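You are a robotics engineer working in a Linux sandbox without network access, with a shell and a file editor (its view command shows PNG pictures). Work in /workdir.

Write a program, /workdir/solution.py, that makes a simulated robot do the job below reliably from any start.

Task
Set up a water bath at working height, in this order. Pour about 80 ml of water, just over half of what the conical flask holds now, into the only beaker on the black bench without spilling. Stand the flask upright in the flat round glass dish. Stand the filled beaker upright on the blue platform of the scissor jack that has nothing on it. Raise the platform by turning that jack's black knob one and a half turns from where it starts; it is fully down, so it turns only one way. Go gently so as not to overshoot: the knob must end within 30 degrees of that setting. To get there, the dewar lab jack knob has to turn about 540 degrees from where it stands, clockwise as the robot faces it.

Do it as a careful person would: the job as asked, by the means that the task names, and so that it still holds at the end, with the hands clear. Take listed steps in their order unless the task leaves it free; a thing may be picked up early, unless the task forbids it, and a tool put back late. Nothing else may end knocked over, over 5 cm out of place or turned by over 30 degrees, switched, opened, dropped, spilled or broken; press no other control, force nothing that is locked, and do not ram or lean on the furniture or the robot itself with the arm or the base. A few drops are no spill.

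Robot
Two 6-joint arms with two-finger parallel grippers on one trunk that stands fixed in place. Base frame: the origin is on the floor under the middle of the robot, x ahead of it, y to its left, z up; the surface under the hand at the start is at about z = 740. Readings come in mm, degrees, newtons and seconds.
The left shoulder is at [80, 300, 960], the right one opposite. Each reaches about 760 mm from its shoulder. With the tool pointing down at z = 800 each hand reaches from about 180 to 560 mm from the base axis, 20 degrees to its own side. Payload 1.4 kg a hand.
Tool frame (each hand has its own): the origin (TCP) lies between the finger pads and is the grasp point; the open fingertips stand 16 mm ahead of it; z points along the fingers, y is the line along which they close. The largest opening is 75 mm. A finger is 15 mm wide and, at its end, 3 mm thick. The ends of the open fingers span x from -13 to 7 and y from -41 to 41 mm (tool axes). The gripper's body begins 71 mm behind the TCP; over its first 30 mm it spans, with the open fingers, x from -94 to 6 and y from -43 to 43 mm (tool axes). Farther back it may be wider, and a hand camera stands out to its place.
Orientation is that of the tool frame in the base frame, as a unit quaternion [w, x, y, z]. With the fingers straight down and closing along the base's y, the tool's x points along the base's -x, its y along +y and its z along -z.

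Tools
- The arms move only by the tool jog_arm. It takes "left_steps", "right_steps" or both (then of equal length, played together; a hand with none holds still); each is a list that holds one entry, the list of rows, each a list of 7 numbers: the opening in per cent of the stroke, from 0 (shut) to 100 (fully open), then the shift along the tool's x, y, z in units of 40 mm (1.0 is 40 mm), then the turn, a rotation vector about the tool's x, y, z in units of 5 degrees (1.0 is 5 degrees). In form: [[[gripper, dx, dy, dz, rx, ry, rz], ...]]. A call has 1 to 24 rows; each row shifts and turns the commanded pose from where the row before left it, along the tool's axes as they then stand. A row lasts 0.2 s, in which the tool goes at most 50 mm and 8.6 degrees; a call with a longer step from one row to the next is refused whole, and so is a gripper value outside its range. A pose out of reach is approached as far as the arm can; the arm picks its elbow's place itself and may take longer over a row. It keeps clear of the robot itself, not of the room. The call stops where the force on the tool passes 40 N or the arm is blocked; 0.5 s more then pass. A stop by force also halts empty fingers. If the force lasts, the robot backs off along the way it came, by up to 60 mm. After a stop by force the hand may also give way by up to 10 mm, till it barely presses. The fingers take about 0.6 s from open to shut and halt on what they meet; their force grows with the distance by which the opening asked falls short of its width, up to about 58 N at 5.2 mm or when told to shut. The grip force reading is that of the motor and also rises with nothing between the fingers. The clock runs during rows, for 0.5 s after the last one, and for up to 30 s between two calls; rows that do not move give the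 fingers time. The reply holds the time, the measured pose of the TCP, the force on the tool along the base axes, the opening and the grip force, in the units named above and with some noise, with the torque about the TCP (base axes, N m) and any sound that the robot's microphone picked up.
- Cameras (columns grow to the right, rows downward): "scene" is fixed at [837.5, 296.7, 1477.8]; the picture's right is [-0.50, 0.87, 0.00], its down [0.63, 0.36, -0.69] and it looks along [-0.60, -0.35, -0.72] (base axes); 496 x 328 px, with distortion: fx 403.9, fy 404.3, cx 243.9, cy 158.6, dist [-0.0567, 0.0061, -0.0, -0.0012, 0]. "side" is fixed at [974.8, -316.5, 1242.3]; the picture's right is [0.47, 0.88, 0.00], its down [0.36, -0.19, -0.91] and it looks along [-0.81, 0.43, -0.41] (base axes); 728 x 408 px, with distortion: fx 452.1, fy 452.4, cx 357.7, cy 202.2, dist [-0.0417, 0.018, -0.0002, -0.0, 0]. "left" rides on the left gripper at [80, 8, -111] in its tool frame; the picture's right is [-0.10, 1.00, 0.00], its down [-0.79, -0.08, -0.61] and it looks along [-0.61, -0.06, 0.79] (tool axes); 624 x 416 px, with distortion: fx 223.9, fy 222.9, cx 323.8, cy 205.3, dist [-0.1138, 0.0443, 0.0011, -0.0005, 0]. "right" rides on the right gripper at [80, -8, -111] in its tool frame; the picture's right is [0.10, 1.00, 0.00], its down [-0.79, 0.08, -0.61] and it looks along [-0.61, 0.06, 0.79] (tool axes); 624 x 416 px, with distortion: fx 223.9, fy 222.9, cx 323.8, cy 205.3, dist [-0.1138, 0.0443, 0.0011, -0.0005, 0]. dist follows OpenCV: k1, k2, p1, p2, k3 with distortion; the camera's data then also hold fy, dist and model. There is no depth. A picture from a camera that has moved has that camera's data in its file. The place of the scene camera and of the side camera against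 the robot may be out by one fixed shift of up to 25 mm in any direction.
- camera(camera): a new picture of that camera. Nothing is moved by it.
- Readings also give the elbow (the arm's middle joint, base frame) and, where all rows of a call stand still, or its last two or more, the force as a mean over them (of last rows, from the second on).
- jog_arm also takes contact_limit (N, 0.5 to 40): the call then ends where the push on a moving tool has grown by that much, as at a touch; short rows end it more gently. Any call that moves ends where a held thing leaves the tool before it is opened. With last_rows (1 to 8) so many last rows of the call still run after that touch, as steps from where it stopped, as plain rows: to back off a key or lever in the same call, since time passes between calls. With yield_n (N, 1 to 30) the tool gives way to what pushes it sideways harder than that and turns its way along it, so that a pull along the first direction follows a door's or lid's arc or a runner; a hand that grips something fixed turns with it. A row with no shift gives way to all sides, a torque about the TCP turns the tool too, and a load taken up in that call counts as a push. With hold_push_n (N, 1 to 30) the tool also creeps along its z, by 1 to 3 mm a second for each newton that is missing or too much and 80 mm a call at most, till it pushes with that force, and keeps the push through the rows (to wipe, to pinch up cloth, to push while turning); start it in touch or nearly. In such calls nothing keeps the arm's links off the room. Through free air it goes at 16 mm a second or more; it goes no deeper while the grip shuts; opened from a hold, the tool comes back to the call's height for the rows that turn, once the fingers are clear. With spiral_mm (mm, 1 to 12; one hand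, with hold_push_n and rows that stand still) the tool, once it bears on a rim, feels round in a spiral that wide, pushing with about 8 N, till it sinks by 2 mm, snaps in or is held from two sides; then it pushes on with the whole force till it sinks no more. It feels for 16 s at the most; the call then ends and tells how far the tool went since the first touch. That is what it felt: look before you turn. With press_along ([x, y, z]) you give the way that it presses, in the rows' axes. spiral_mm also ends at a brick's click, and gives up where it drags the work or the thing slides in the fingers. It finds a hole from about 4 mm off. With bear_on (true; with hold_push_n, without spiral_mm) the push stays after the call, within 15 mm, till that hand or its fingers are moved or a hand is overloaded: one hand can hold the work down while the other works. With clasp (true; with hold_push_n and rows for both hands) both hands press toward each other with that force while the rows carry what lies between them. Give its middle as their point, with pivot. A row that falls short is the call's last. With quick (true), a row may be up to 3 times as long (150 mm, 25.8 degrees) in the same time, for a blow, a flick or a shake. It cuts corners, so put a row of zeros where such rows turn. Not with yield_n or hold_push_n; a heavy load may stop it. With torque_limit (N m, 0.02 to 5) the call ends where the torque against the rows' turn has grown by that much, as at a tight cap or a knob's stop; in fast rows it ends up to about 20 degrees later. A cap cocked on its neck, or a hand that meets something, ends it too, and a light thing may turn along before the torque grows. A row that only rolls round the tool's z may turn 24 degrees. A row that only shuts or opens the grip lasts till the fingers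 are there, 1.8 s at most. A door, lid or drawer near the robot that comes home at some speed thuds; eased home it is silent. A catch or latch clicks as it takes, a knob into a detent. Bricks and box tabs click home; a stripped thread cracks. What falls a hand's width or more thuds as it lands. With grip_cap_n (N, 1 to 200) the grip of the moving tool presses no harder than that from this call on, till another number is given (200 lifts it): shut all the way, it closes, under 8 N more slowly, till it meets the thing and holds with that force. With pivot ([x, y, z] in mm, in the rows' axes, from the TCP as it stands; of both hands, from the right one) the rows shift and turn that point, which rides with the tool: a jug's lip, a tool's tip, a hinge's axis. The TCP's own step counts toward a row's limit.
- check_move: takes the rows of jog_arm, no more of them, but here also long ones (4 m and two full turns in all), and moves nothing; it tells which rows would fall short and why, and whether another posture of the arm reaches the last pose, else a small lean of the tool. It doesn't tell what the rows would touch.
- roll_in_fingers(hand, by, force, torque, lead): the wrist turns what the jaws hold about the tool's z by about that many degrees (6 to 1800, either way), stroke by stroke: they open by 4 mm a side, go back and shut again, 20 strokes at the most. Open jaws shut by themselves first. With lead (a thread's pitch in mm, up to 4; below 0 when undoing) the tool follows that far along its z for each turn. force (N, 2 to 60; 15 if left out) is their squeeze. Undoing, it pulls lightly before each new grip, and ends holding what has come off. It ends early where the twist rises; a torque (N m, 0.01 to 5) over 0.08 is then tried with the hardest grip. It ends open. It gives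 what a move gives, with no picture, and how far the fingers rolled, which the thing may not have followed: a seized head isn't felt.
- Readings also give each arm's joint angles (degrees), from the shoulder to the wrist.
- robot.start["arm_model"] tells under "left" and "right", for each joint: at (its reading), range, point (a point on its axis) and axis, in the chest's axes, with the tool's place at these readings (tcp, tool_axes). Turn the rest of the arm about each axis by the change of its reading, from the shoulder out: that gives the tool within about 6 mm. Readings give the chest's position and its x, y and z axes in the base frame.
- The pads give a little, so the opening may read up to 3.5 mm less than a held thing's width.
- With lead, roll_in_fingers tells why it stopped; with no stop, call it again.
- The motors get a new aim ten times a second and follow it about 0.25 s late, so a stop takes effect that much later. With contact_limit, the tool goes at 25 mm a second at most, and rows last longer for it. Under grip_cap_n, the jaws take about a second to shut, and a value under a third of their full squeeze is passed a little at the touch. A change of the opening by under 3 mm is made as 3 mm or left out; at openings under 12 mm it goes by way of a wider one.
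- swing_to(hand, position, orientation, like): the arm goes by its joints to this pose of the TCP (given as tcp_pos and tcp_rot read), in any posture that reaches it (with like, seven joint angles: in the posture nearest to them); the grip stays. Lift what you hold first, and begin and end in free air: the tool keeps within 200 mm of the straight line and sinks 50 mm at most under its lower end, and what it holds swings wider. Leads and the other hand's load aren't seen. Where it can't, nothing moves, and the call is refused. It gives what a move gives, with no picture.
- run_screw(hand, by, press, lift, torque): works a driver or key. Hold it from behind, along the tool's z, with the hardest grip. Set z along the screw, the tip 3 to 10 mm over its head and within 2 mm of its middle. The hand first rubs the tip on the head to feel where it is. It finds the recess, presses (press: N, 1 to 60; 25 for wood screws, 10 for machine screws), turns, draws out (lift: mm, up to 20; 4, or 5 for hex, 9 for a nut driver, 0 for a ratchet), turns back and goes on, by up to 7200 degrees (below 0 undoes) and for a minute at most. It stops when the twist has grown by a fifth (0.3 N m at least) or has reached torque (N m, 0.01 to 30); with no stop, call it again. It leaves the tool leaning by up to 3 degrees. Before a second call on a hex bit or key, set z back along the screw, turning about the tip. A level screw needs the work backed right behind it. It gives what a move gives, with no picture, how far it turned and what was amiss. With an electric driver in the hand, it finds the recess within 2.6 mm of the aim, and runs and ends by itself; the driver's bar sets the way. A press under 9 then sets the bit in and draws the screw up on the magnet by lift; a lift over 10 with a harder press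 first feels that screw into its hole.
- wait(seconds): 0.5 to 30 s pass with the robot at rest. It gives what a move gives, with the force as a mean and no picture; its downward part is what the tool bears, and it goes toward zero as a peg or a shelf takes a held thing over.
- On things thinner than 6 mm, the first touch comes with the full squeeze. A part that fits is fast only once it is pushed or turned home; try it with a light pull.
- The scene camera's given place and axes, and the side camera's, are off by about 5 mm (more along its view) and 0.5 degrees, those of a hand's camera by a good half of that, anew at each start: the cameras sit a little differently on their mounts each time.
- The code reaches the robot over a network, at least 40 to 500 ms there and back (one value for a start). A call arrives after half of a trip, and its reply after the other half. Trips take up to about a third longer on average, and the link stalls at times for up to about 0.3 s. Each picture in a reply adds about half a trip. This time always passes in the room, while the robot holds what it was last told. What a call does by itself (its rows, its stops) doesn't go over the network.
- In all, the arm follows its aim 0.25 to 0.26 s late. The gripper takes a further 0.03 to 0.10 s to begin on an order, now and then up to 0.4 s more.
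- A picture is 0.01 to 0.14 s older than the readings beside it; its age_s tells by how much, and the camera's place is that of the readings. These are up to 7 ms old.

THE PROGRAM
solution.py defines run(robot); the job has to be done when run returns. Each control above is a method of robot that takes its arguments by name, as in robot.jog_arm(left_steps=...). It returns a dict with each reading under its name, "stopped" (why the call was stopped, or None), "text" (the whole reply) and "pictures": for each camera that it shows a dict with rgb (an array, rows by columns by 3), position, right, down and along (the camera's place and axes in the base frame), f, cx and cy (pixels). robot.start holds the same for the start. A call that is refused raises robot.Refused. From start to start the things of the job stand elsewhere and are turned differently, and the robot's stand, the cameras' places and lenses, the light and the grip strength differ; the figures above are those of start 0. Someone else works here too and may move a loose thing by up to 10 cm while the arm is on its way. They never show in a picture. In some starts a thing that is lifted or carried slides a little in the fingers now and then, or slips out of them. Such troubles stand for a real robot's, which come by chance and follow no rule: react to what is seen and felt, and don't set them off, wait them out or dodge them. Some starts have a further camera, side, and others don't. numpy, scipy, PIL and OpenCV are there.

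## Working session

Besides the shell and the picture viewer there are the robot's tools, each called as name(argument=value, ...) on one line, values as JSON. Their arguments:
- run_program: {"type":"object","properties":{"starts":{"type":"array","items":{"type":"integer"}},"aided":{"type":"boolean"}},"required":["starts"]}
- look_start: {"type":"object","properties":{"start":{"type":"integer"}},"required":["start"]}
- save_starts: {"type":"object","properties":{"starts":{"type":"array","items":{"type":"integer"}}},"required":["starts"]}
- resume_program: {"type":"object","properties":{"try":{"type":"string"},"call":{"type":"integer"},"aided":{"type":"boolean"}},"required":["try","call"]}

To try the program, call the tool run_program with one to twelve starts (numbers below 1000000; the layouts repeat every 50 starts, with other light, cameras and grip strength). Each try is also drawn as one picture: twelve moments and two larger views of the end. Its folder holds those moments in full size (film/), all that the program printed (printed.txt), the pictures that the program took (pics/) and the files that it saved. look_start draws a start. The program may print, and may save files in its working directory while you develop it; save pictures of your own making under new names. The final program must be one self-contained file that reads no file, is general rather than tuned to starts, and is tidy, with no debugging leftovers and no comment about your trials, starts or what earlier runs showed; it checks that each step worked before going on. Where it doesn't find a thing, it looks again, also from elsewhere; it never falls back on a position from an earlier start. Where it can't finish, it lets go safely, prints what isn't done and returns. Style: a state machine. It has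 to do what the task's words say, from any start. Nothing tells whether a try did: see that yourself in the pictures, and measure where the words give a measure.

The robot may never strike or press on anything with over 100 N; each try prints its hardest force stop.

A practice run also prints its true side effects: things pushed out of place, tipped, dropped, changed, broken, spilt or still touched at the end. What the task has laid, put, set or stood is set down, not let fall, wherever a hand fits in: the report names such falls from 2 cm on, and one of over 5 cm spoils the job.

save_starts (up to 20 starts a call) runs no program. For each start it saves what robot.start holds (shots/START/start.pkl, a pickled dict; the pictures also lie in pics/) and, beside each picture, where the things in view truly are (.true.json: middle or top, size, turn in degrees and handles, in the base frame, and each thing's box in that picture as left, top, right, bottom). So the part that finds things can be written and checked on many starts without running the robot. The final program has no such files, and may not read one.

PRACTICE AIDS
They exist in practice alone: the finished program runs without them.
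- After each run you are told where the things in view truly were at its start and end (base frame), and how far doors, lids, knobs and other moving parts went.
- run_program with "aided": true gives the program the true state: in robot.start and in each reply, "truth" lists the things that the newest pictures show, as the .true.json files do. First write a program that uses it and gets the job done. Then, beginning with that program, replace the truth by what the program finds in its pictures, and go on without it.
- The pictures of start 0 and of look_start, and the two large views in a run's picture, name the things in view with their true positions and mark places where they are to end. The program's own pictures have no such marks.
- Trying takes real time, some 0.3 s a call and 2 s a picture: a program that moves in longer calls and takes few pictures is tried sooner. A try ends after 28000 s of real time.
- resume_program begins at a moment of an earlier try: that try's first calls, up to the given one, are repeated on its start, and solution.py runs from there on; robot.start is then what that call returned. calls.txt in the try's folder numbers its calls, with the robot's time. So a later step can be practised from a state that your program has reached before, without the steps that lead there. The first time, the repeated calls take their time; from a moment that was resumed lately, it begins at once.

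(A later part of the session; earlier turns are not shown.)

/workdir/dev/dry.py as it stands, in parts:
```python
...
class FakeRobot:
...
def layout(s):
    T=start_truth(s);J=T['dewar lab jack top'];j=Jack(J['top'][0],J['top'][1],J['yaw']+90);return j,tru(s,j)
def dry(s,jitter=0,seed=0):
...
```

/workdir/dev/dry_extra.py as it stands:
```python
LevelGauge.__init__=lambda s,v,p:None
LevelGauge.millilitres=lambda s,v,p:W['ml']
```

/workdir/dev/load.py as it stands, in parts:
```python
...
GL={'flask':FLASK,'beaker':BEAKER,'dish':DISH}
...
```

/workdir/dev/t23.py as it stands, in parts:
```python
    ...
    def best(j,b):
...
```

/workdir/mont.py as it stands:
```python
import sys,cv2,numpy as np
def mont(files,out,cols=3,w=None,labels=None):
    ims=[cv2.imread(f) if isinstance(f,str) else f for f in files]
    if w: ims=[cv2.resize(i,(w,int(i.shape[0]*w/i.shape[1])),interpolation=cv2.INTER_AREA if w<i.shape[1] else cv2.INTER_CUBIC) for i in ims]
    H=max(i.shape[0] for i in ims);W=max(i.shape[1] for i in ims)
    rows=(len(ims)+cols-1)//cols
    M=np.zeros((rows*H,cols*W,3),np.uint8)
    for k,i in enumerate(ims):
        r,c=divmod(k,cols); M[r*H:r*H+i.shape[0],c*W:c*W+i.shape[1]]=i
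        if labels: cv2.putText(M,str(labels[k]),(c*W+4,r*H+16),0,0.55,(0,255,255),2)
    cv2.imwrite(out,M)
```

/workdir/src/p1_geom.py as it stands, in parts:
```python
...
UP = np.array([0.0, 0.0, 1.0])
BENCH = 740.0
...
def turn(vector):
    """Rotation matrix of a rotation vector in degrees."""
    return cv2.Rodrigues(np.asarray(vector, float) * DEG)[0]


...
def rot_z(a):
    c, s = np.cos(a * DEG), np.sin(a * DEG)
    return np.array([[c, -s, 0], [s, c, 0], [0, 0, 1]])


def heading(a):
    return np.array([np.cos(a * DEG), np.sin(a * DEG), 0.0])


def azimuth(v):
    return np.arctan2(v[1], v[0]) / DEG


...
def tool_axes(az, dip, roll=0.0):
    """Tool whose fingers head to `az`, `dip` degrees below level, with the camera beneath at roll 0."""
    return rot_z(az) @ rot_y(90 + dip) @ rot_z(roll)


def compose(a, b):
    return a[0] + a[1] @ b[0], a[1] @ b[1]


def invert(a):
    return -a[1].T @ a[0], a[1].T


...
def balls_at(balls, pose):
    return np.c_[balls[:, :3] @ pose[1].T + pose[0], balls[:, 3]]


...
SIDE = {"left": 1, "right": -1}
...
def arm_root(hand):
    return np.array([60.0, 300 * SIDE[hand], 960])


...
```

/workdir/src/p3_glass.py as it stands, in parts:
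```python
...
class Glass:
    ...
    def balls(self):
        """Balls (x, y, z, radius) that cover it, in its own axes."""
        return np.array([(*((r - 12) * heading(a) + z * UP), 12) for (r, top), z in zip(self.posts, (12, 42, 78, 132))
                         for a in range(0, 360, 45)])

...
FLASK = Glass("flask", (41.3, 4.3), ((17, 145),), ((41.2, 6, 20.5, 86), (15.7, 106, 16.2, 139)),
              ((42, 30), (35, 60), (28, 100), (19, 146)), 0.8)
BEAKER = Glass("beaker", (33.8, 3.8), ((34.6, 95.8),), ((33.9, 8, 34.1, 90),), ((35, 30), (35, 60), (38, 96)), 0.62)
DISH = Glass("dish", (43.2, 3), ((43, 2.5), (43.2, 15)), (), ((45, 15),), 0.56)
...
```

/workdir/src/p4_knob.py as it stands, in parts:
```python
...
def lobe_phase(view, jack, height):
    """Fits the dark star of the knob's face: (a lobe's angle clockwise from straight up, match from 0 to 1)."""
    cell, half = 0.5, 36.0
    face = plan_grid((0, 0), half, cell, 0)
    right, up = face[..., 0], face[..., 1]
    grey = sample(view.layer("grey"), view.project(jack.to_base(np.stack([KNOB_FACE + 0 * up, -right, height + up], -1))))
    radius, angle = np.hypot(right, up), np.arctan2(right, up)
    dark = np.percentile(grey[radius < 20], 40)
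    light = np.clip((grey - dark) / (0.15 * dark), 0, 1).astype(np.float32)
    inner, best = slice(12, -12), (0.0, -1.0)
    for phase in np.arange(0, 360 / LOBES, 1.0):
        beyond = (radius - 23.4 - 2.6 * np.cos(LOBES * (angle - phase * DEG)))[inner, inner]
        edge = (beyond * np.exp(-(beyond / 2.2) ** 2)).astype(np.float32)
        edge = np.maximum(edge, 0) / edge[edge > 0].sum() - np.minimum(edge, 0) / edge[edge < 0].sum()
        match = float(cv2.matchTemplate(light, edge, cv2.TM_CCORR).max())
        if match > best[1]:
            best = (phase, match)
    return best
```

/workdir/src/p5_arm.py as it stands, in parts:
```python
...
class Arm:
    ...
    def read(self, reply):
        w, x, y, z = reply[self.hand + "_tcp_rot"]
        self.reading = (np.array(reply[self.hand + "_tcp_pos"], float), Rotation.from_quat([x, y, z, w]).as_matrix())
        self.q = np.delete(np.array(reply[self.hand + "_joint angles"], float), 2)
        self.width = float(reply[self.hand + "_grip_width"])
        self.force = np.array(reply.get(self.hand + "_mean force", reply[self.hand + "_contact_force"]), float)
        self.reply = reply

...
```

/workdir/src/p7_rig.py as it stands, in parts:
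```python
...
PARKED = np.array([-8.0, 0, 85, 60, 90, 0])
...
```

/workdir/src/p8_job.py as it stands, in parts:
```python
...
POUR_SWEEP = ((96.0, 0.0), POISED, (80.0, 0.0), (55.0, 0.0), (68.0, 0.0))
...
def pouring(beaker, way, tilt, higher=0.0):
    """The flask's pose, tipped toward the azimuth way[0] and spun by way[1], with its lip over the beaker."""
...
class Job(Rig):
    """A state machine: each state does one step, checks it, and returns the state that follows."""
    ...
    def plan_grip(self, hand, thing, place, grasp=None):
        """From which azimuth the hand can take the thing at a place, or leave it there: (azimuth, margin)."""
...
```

View /workdir/v/z.png

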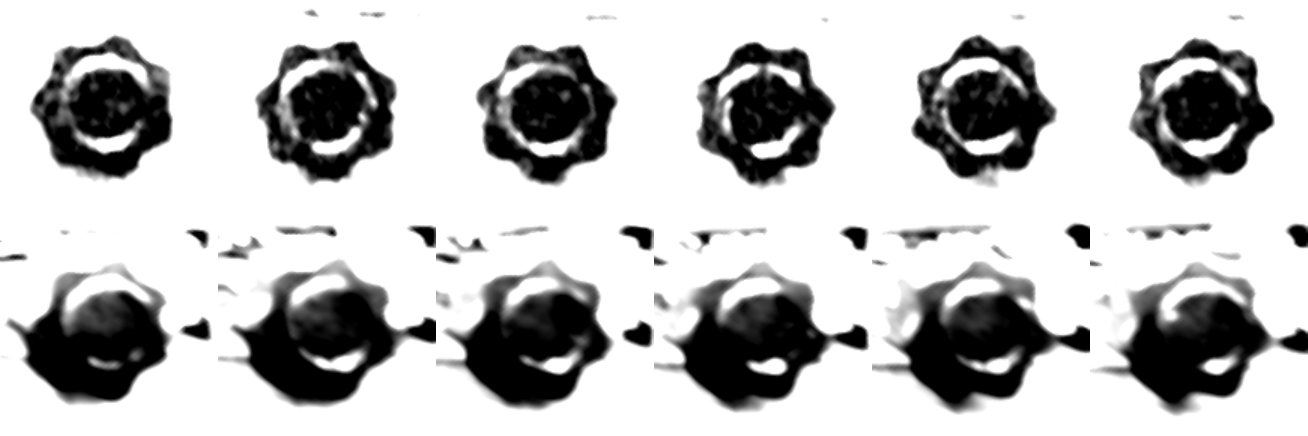

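```bash
cd /workdir; sed -i 's/(0.15 \* dark)/(0.25 * dark)/; s/radius - 23.4 - 2.6 \* np.cos/radius - 22 - 2 * np.cos/; s/(beyond \/ 2.2)/(beyond \/ 3)/' src/p4_knob.py
cat > dev/t28.py <<'E'
exec(open('/workdir/dev/load.py').read())
from scipy.spatial import ConvexHull
g=16.5
F=[ConvexHull([(x,s*y,z) for x,y,z in((7,g,17),(-6,g,17),(7,g+3,17),(-6,g+3,17),(7,g,-56),(-58,g,-56),(7,g+28,-56),(-58,g+28,-56))]).equations for s in(1,-1)]
b=np.array([0,0,BENCH])
for h in (116,120):
  for dip in (5,15,25,40):
    o=[]
    for spin in (30,40,50,60,70,90):
        m=99
        for tilt in (80,90):
            P=pouring(b,(0,spin),tilt);T=compose(P,(h*UP,tool_axes(0,dip)))
            lip=P[0]+turn(tilt*heading(90))@(145*UP+16*heading(0))
            for w in(-6,0,6):
                S=(lip+[0,w,0]-np.arange(0,60,2)[:,None]*UP-T[0])@T[1]
                m=min(m,*[(S@E[:,:3].T+E[:,3]).max(1).min() for E in F])
        o.append('%d:%.0f'%(spin,m))
    print(h,dip,*o)
E
python3 dev/t28.py
```

```text
116 5 30:14 40:13 50:11 60:9 70:7 90:2
116 15 30:12 40:10 50:8 60:6 70:4 90:-2
116 25 30:9 40:7 50:4 60:2 70:-1 90:-6
116 40 30:3 40:2 50:-1 60:-3 70:-6 90:-8
120 5 30:11 40:10 50:8 60:6 70:4 90:-1
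120 15 30:10 40:8 50:6 60:3 70:1 90:-4
120 25 30:7 40:5 50:3 60:0 70:-2 90:-6
120 40 30:3 40:1 50:-1 60:-4 70:-6 90:-8
```

```bash
cd /workdir; cat > dev/t29.py <<'E'
exec(open('/workdir/dev/dry.py').read().split("if __name__")[0])
def one(s):
    j,P=layout(s);job=Job(FakeRobot());job.calibration.jack=j;job.places={GL[k]:p for k,p in P.items()}
    for h in SIDE: job.arms[h].q=job.arms[h].target=PARKED
    b=P['beaker'];o='%2d b%s'%(s,b[:2].round().astype(int))
    for dip in (10,15,25,40,55,70):
        g=invert((116*UP,tool_axes(0,dip)))
        o+=' | %d: %.0f/%.0f'%(dip,job.plan_grip('right',FLASK,P['flask'],g)[1],job.plan_grip('right',FLASK,P['dish']+11*UP,g)[1] if job.places.pop(DISH,1) is not None else 0)
        job.places[DISH]=P['dish']
        if dip in(15,25):
            room=job.room('right',[FLASK,BEAKER],PARKED);room.posts.append((b,27,BENCH+80));load=balls_at(FLASK.balls(),g);bearing=azimuth(b-arm_root('right'))
            for spin in (0,20,30,40,50):
                w,m=job.best('right',[(bearing+side*a,-side*spin) for a in range(0,151,10) for side in(1,-1)],lambda way:[compose(pouring(b,way,*st),invert(g)) for st in POUR_SWEEP],room,35,load,99)
                o+=' %.0f'%m if m>-20 else ' -'
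    return o
from multiprocessing import Pool
with Pool(2) as p: print('\n'.join(p.map(one,range(50))))
E
OMP_NUM_THREADS=1 python3 dev/t29.py
```

```text
 0 b[490 246] | 10: -20/-20 | 15: -20/-20 - - - - - | 25: -20/-20 - - - - - | 40: -20/-20 | 55: -20/-20 | 70: -20/-20
 1 b[364 138] | 10: -20/-20 | 15: -20/-20 - - - - - | 25: -20/-20 - - - - - | 40: -20/-20 | 55: -20/-20 | 70: -20/-20
 2 b[412 178] | 10: -20/-20 | 15: -20/-20 - - - - - | 25: -20/-20 - - - - - | 40: -20/-20 | 55: -20/-20 | 70: -20/-20
 3 b[531 160] | 10: -20/-20 | 15: -20/-20 - - - - - | 25: -20/-20 - - - - - | 40: -20/-20 | 55: -20/-20 | 70: -20/-20
 4 b[318  88] | 10: -20/-20 | 15: -20/-20 - - - - - | 25: -20/-20 - - - - - | 40: -20/-20 | 55: -20/-20 | 70: -20/-20
 5 b[371 279] | 10: -20/-20 | 15: -20/-20 - - - - - | 25: -20/-20 - - - - - | 40: -20/-20 | 55: -20/-20 | 70: -20/-20
 6 b[394 241] | 10: -20/-20 | 15: -20/-20 - - - - - | 25: -20/-20 - - - - - | 40: -20/-20 | 55: -20/-20 | 70: -20/-20
 7 b[379 255] | 10: -20/-20 | 15: -20/-20 - - - - - | 25: -20/-20 - - - - - | 40: -20/-20 | 55: -20/-20 | 70: -20/-20
 8 b[450 271] | 10: -20/-20 | 15: -20/-20 - - - - - | 25: -20/-20 - - - - - | 40: -20/-20 | 55: -20/-20 | 70: -20/-20
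 9 b[417 195] | 10: -20/-20 | 15: -20/-20 - - - - - | 25: -20/-20 - - - - - | 40: -20/-20 | 55: -20/-20 | 70: -20/-20
10 b[348 230] | 10: -20/-20 | 15: -20/-20 - - - - - | 25: -20/-20 - - - - - | 40: -20/-20 | 55: -20/-20 | 70: -20/-20
11 b[408 219] | 10: -20/-20 | 15: -20/-20 - - - - - | 25: -20/-20 - - - - - | 40: -20/-20 | 55: -20/-20 | 70: -20/-20
12 b[344 173] | 10: -20/-20 | 15: -20/-20 - - - - - | 25: -20/-20 - - - - - | 40: -20/-20 | 55: -20/-20 | 70: -20/-20
13 b[495 278] | 10: -20/-20 | 15: -20/-20 - - - - - | 25: -20/-20 - - - - - | 40: -20/-20 | 55: -20/-20 | 70: -20/-20
14 b[376 163] | 10: -20/-20 | 15: -20/-20 - - - - - | 25: -20/-20 - - - - - | 40: -20/-20 | 55: -20/-20 | 70: -20/-20
15 b[609 272] | 10: -20/-20 | 15: -20/-20 - - - - - | 25: -20/-20 - - - - - | 40: -20/-20 | 55: -20/-20 | 70: -20/-20
16 b[487 167] | 10: -20/-20 | 15: -20/-20 - - - - - | 25: -20/-20 - - - - - | 40: -20/-20 | 55: -20/-20 | 70: -20/-20
17 b[321 185] | 10: -20/-20 | 15: -20/-20 - - - - - | 25: -20/-20 - - - - - | 40: -20/-20 | 55: -20/-20 | 70: -20/-20
18 b[390 193] | 10: -20/-20 | 15: -20/-20 - - - - - | 25: -20/-20 - - - - - | 40: -20/-20 | 55: -20/-20 | 70: -20/-20
19 b[644 162] | 10: -20/-20 | 15: -20/-20 - - - - - | 25: -20/-20 - - - - - | 40: -20/-20 | 55: -20/-20 | 70: -20/-20
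20 b[540 294] | 10: -20/-20 | 15: -20/-20 - - - - - | 25: -20/-20 - - - - - | 40: -20/-20 | 55: -20/-20 | 70: -20/-20
21 b[363  88] | 10: -20/-20 | 15: -20/-20 - - - - - | 25: -20/-20 - - - - - | 40: -20/-20 | 55: -20/-20 | 70: -20/-20
22 b[463 166] | 10: -20/-20 | 15: -20/-20 - - - - - | 25: -20/-20 - - - - - | 40: -20/-20 | 55: -20/-20 | 70: -20/-20
23 b[533 181] | 10: -20/-20 | 15: -20/-20 - - - - - | 25: -20/-20 - - - - - | 40: -20/-20 | 55: -20/-20 | 70: -20/-20
24 b[317 132] | 10: -20/-20 | 15: -20/-20 - - - - - | 25: -20/-20 - - - - - | 40: -20/-20 | 55: -20/-20 | 70: -20/-20
25 b[339  85] | 10: -20/-20 | 15: -20/-20 - - - - - | 25: -20/-20 - - - - - | 40: -20/-20 | 55: -20/-20 | 70: -20/-20
26 b[474 333] | 10: -20/-20 | 15: -20/-20 - - - - - | 25: -20/-20 - - - - - | 40: -20/-20 | 55: -20/-20 | 70: -20/-20
27 b[621 214] | 10: -20/-20 | 15: -20/-20 - - - - - | 25: -20/-20 - - - - - | 40: -20/-20 | 55: -20/-20 | 70: -20/-20
28 b[440 274] | 10: -20/-20 | 15: -20/-20 - - - - - | 25: -20/-20 - - - - - | 40: -20/-20 | 55: -20/-20 | 70: -20/-20
29 b[340 155] | 10: -20/-20 | 15: -20/-20 - - - - - | 25: -20/-20 - - - - - | 40: -20/-20 | 55: -20/-20 | 70: -20/-20
30 b[303 181] | 10: -20/-20 | 15: -20/-20 - - - - - | 25: -20/-20 - - - - - | 40: -20/-20 | 55: -20/-20 | 70: -20/-20
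31 b[589 186] | 10: -20/-20 | 15: -20/-20 - - - - - | 25: -20/-20 - - - - - | 40: -20/-20 | 55: -20/-20 | 70: -20/-20
32 b[537 227] | 10: -20/-20 | 15: -20/-20 - - - - - | 25: -20/-20 - - - - - | 40: -20/-20 | 55: -20/-20 | 70: -20/-20
33 b[522 168] | 10: -20/-20 | 15: -20/-20 - - - - - | 25: -20/-20 - - - - - | 40: -20/-20 | 55: -20/-20 | 70: -20/-20
34 b[307 211] | 10: -20/-20 | 15: -20/-20 - - - - - | 25: -20/-20 - - - - - | 40: -20/-20 | 55: -20/-20 | 70: -20/-20
35 b[499 306] | 10: -20/-20 | 15: -20/-20 - - - - - | 25: -20/-20 - - - - - | 40: -20/-20 | 55: -20/-20 | 70: -20/-20
36 b[386 227] | 10: -20/-20 | 15: -20/-20 - - - - - | 25: -20/-20 - - - - - | 40: -20/-20 | 55: -20/-20 | 70: -20/-20
37 b[385 144] | 10: -20/-20 | 15: -20/-20 - - - - - | 25: -20/-20 - - - - - | 40: -20/-20 | 55: -20/-20 | 70: -20/-20
38 b[442 262] | 10: -20/-20 | 15: -20/-20 - - - - - | 25: -20/-20 - - - - - | 40: -20/-20 | 55: -20/-20 | 70: -20/-20
39 b[326  83] | 10: -20/-20 | 15: -20/-20 - - - - - | 25: -20/-20 - - - - - | 40: -20/-20 | 55: -20/-20 | 70: -20/-20
40 b[275 110] | 10: -20/-20 | 15: -20/-20 - - - - - | 25: -20/-20 - - - - - | 40: -20/-20 | 55: -20/-20 | 70: -20/-20
41 b[412 244] | 10: -20/-20 | 15: -20/-20 - - - - - | 25: -20/-20 - - - - - | 40: -20/-20 | 55: -20/-20 | 70: -20/-20
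42 b[428 251] | 10: -20/-20 | 15: -20/-20 - - - - - | 25: -20/-20 - - - - - | 40: -20/-20 | 55: -20/-20 | 70: -20/-20
43 b[428 252] | 10: -20/-20 | 15: -20/-20 - - - - - | 25: -20/-20 - - - - - | 40: -20/-20 | 55: -20/-20 | 70: -20/-20
44 b[348 127] | 10: -20/-20 | 15: -20/-20 - - - - - | 25: -20/-20 - - - - - | 40: -20/-20 | 55: -20/-20 | 70: -20/-20
45 b[365 172] | 10: -20/-20 | 15: -20/-20 - - - - - | 25: -20/-20 - - - - - | 40: -20/-20 | 55: -20/-20 | 70: -20/-20
46 b[496 260] | 10: -20/-20 | 15: -20/-20 - - - - - | 25: -20/-20 - - - - - | 40: -20/-20 | 55: -20/-20 | 70: -20/-20
47 b[432 173] | 10: -20/-20 | 15: -20/-20 - - - - - | 25: -20/-20 - - - - - | 40: -20/-20 | 55: -20/-20 | 70: -20/-20
48 b[355 280] | 10: -20/-20 | 15: -20/-20 - - - - - | 25: -20/-20 - - - - - | 40: -20/-20 | 55: -20/-20 | 70: -20/-20
49 b[446 272] | 10: -20/-20 | 15: -20/-20 - - - - - | 25: -20/-20 - - - - - | 40: -20/-20 | 55: -20/-20 | 70: -20/-20
```

```bash
cd /workdir; sed -i 's/job.calibration.jack=j;job.places/job.ceiling=None;job.calibration.jack=j;job.places/; s/for dip in (10,15,25,40,55,70)/for dip in (15,25,40,55,70)/; s/ | %d: %.0f\/%.0f.%(dip,/|%.0f\/%.0f'"'"'%(/' dev/t29.py; OMP_NUM_THREADS=1 python3 dev/t29.py
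```

```text
 0 b[490 246]|23/17 - - - - -|32/26 - - - - -|50/23|49/42|33/42
 1 b[364 138]|23/14 - 27 28 26 25|27/20 - 21 28 26 25|46/22|64/35|36/42
 2 b[412 178]|23/21 - - 20 26 25|45/24 - - - 26 25|65/30|43/52|-20/41
 3 b[531 160]|26/19 - - - - 25|38/21 - - - - -|43/27|24/48|22/42
 4 b[318  88]|20/-20 -2 18 17 16 16|29/-5 -2 18 17 16 16|48/23|44/23|35/29
 5 b[371 279]|21/-20 - - - - 25|22/-14 - - - - -|35/8|57/20|41/31
 6 b[394 241]|24/13 - - - 16 25|34/23 - - - - 24|53/21|39/34|21/42
 7 b[379 255]|25/18 - - - 12 25|35/20 - - - - 21|54/26|35/46|27/42
 8 b[450 271]|32/14 - - - - -|37/21 - - - - -|38/20|26/36|-20/42
 9 b[417 195]|32/22 - - -2 26 25|51/25 - - - 19 25|53/44|31/62|-20/35
10 b[348 230]|20/18 - - 11 26 25|29/29 - - - 24 25|48/25|61/45|35/42
11 b[408 219]|20/13 - - - 25 25|29/23 - - - -3 25|48/22|34/34|25/42
12 b[344 173]|23/22 - 21 28 26 25|38/27 - 7 28 26 25|57/33|55/55|28/40
13 b[495 278]|29/21 - - - - -|46/25 - - - - -|61/31|48/52|-20/41
14 b[376 163]|31/18 - 13 28 26 25|48/29 - - 28 26 25|62/25|43/45|-20/42
15 b[609 272]|18/8 - - - - -|25/15 - - - - -|22/24|36/23|28/41
16 b[487 167]|33/21 - - - 19 25|43/25 - - - - 25|42/31|24/52|-20/41
17 b[321 185]|25/-2 - 14 21 26 25|36/14 - 9 22 22 25|55/24|53/22|30/41
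18 b[390 193]|34/20 - - 21 26 25|51/23 - - - 26 25|48/29|29/50|-20/41
19 b[644 162]|21/13 - - - - -|23/23 - - - - -|29/22|50/34|43/42
20 b[540 294]|33/22 - - - - -|53/24 - - - - -|53/38|33/60|-20/38
21 b[363  88]|25/18 - 31 28 26 25|36/29 - 29 28 26 25|55/25|59/46|29/42
22 b[463 166]|29/15 - - - 26 25|45/22 - - - 12 25|65/21|43/37|-20/42
23 b[533 181]|25/17 - - - - 9|36/26 - - - - -|52/22|30/41|23/42
24 b[317 132]|21/11 - 12 12 12 12|24/23 - 14 14 14 14|43/23|58/32|38/42
25 b[339  85]|25/21 -3 29 28 26 25|36/24 -4 29 28 26 25|55/30|57/51|29/41
26 b[474 333]|23/16 - - - - -|32/25 - - - - -|51/22|47/40|21/42
27 b[621 214]|20/-20 - - - - -|22/-14 - - - - -|27/11|48/21|44/24
28 b[440 274]|28/21 - - - - -|44/24 - - - - -|64/30|47/51|-1/41
29 b[340 155]|21/14 - 20 25 24 24|28/21 - 18 25 24 24|47/20|61/36|35/42
30 b[303 181]|21/9 - -4 6 5 5|24/18 - -4 6 5 7|43/20|34/22|24/41
31 b[589 186]|18/-1 - - - - -|28/10 - - - - -|23/10|43/25|44/23
32 b[537 227]|22/18 - - - - -|31/24 - - - - -|50/24|51/44|24/42
33 b[522 168]|25/21 - - - - 25|37/24 - - - - -|53/30|30/51|23/41
34 b[307 211]|23/16 - 4 28 26 25|26/25 - - 24 26 25|45/22|41/40|30/42
35 b[499 306]|27/15 - - - - -|41/22 - - - - -|56/21|45/37|16/42
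36 b[386 227]|21/12 - - - 26 25|30/23 - - - 7 25|49/23|54/32|28/42
37 b[385 144]|24/-20 - 22 28 26 25|21/-7 - 9 28 26 25|38/23|54/23|27/25
38 b[442 262]|26/7 - - - - 0|26/13 - - - - -|26/23|24/28|-20/40
39 b[326  83]|22/17 0 22 23 22 21|25/26 -1 26 25 24 23|44/23|30/42|30/42
40 b[275 110]|23/12 1 20 19 25 25|21/23 0 15 19 19 20|40/21|61/33|39/42
41 b[412 244]|25/-13 - - - -4 25|35/12 - - - - 13|54/23|35/28|24/40
42 b[428 251]|23/21 - - - - 22|47/25 - - - - -|68/32|44/53|-20/40
43 b[428 252]|23/21 - - - - 21|28/25 - - - - -|29/32|26/53|7/40
44 b[348 127]|29/12 - 28 28 26 25|45/23 - 25 28 26 25|57/20|49/33|-5/42
45 b[365 172]|27/6 - 11 28 26 25|41/16 - - 28 26 25|43/24|23/26|16/41
46 b[496 260]|24/19 - - - - -|43/21 - - - - -|63/26|51/47|6/42
47 b[432 173]|25/-14 - - 12 26 25|37/9 - - - 25 25|56/22|46/27|29/40
48 b[355 280]|24/10 - - - - 25|34/21 - - - - 10|53/21|52/29|31/41
49 b[446 272]|29/16 - - - - -|45/25 - - - - -|54/22|43/40|-20/42
```

```bash
cd /workdir; cat > dev/t30.py <<'E'
exec(open('/workdir/dev/load.py').read())
from scipy.spatial import ConvexHull
g=16.5
F=[ConvexHull([(x,s*y,z) for x,y,z in((7,g,17),(-6,g,17),(7,g+3,17),(-6,g+3,17),(7,g,-56),(-58,g,-56),(7,g+28,-56),(-58,g+28,-56))]).equations for s in(1,-1)]
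F.append(ConvexHull([(x,y,z) for x in(-94,6) for y in(-43,43) for z in(-60,-110)]).equations)
b=np.array([0,0,BENCH]);rim=b+np.array([36*heading(a)+96*UP for a in range(0,360,5)])
def pouring(beaker,way,tilt):
    az,spin=way;tip=turn(tilt*heading(az+90));ab=np.interp(tilt,(50,60,70,78),(62,45,34,26))
    lip=beaker+(BEAKER.height+ab)*UP+2*heading(az)
    return lip-tip@(145*UP+16*heading(az)),tip@rot_z(az+spin)
for dip,spin in((15,20),(15,30),(15,40),(15,50),(25,30),(25,40),(40,40)):
    o=[]
    for tilt in (55,62,70,78,85,92,104):
        P=pouring(b,(0,spin),tilt);T=compose(P,(116*UP,tool_axes(0,dip)));S=(rim-T[0])@T[1]
        m=min((S@E[:,:3].T+E[:,3]).max(1).min() for E in F)
        L=(rim-P[0])@P[1];f=(np.hypot(L[:,0],L[:,1])-np.interp(L[:,2],(0,6,86,106,145),(42,42,21,16.5,17.5)))[L[:,2]<148].min()
        o.append('%d:%.0f/%.0f'%(tilt,m,f))
    print(dip,spin,*o)
E
python3 dev/t30.py
```

```text
15 20 55:21/16 62:17/16 70:14/17 78:12/16 85:15/22 92:17/27 104:21/34
15 30 55:18/16 62:14/16 70:12/17 78:10/16 85:13/22 92:16/27 104:21/34
15 40 55:18/16 62:12/16 70:11/17 78:9/16 85:12/22 92:15/27 104:21/34
15 50 55:18/16 62:12/16 70:10/17 78:8/16 85:12/22 92:16/27 104:18/34
25 30 55:20/16 62:16/16 70:13/17 78:11/16 85:13/22 92:16/27 104:19/34
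25 40 55:18/16 62:15/16 70:11/17 78:9/16 85:13/22 92:15/27 104:18/34
40 40 55:21/16 62:15/16 70:12/17 78:9/16 85:11/22 92:13/27 104:9/34
```

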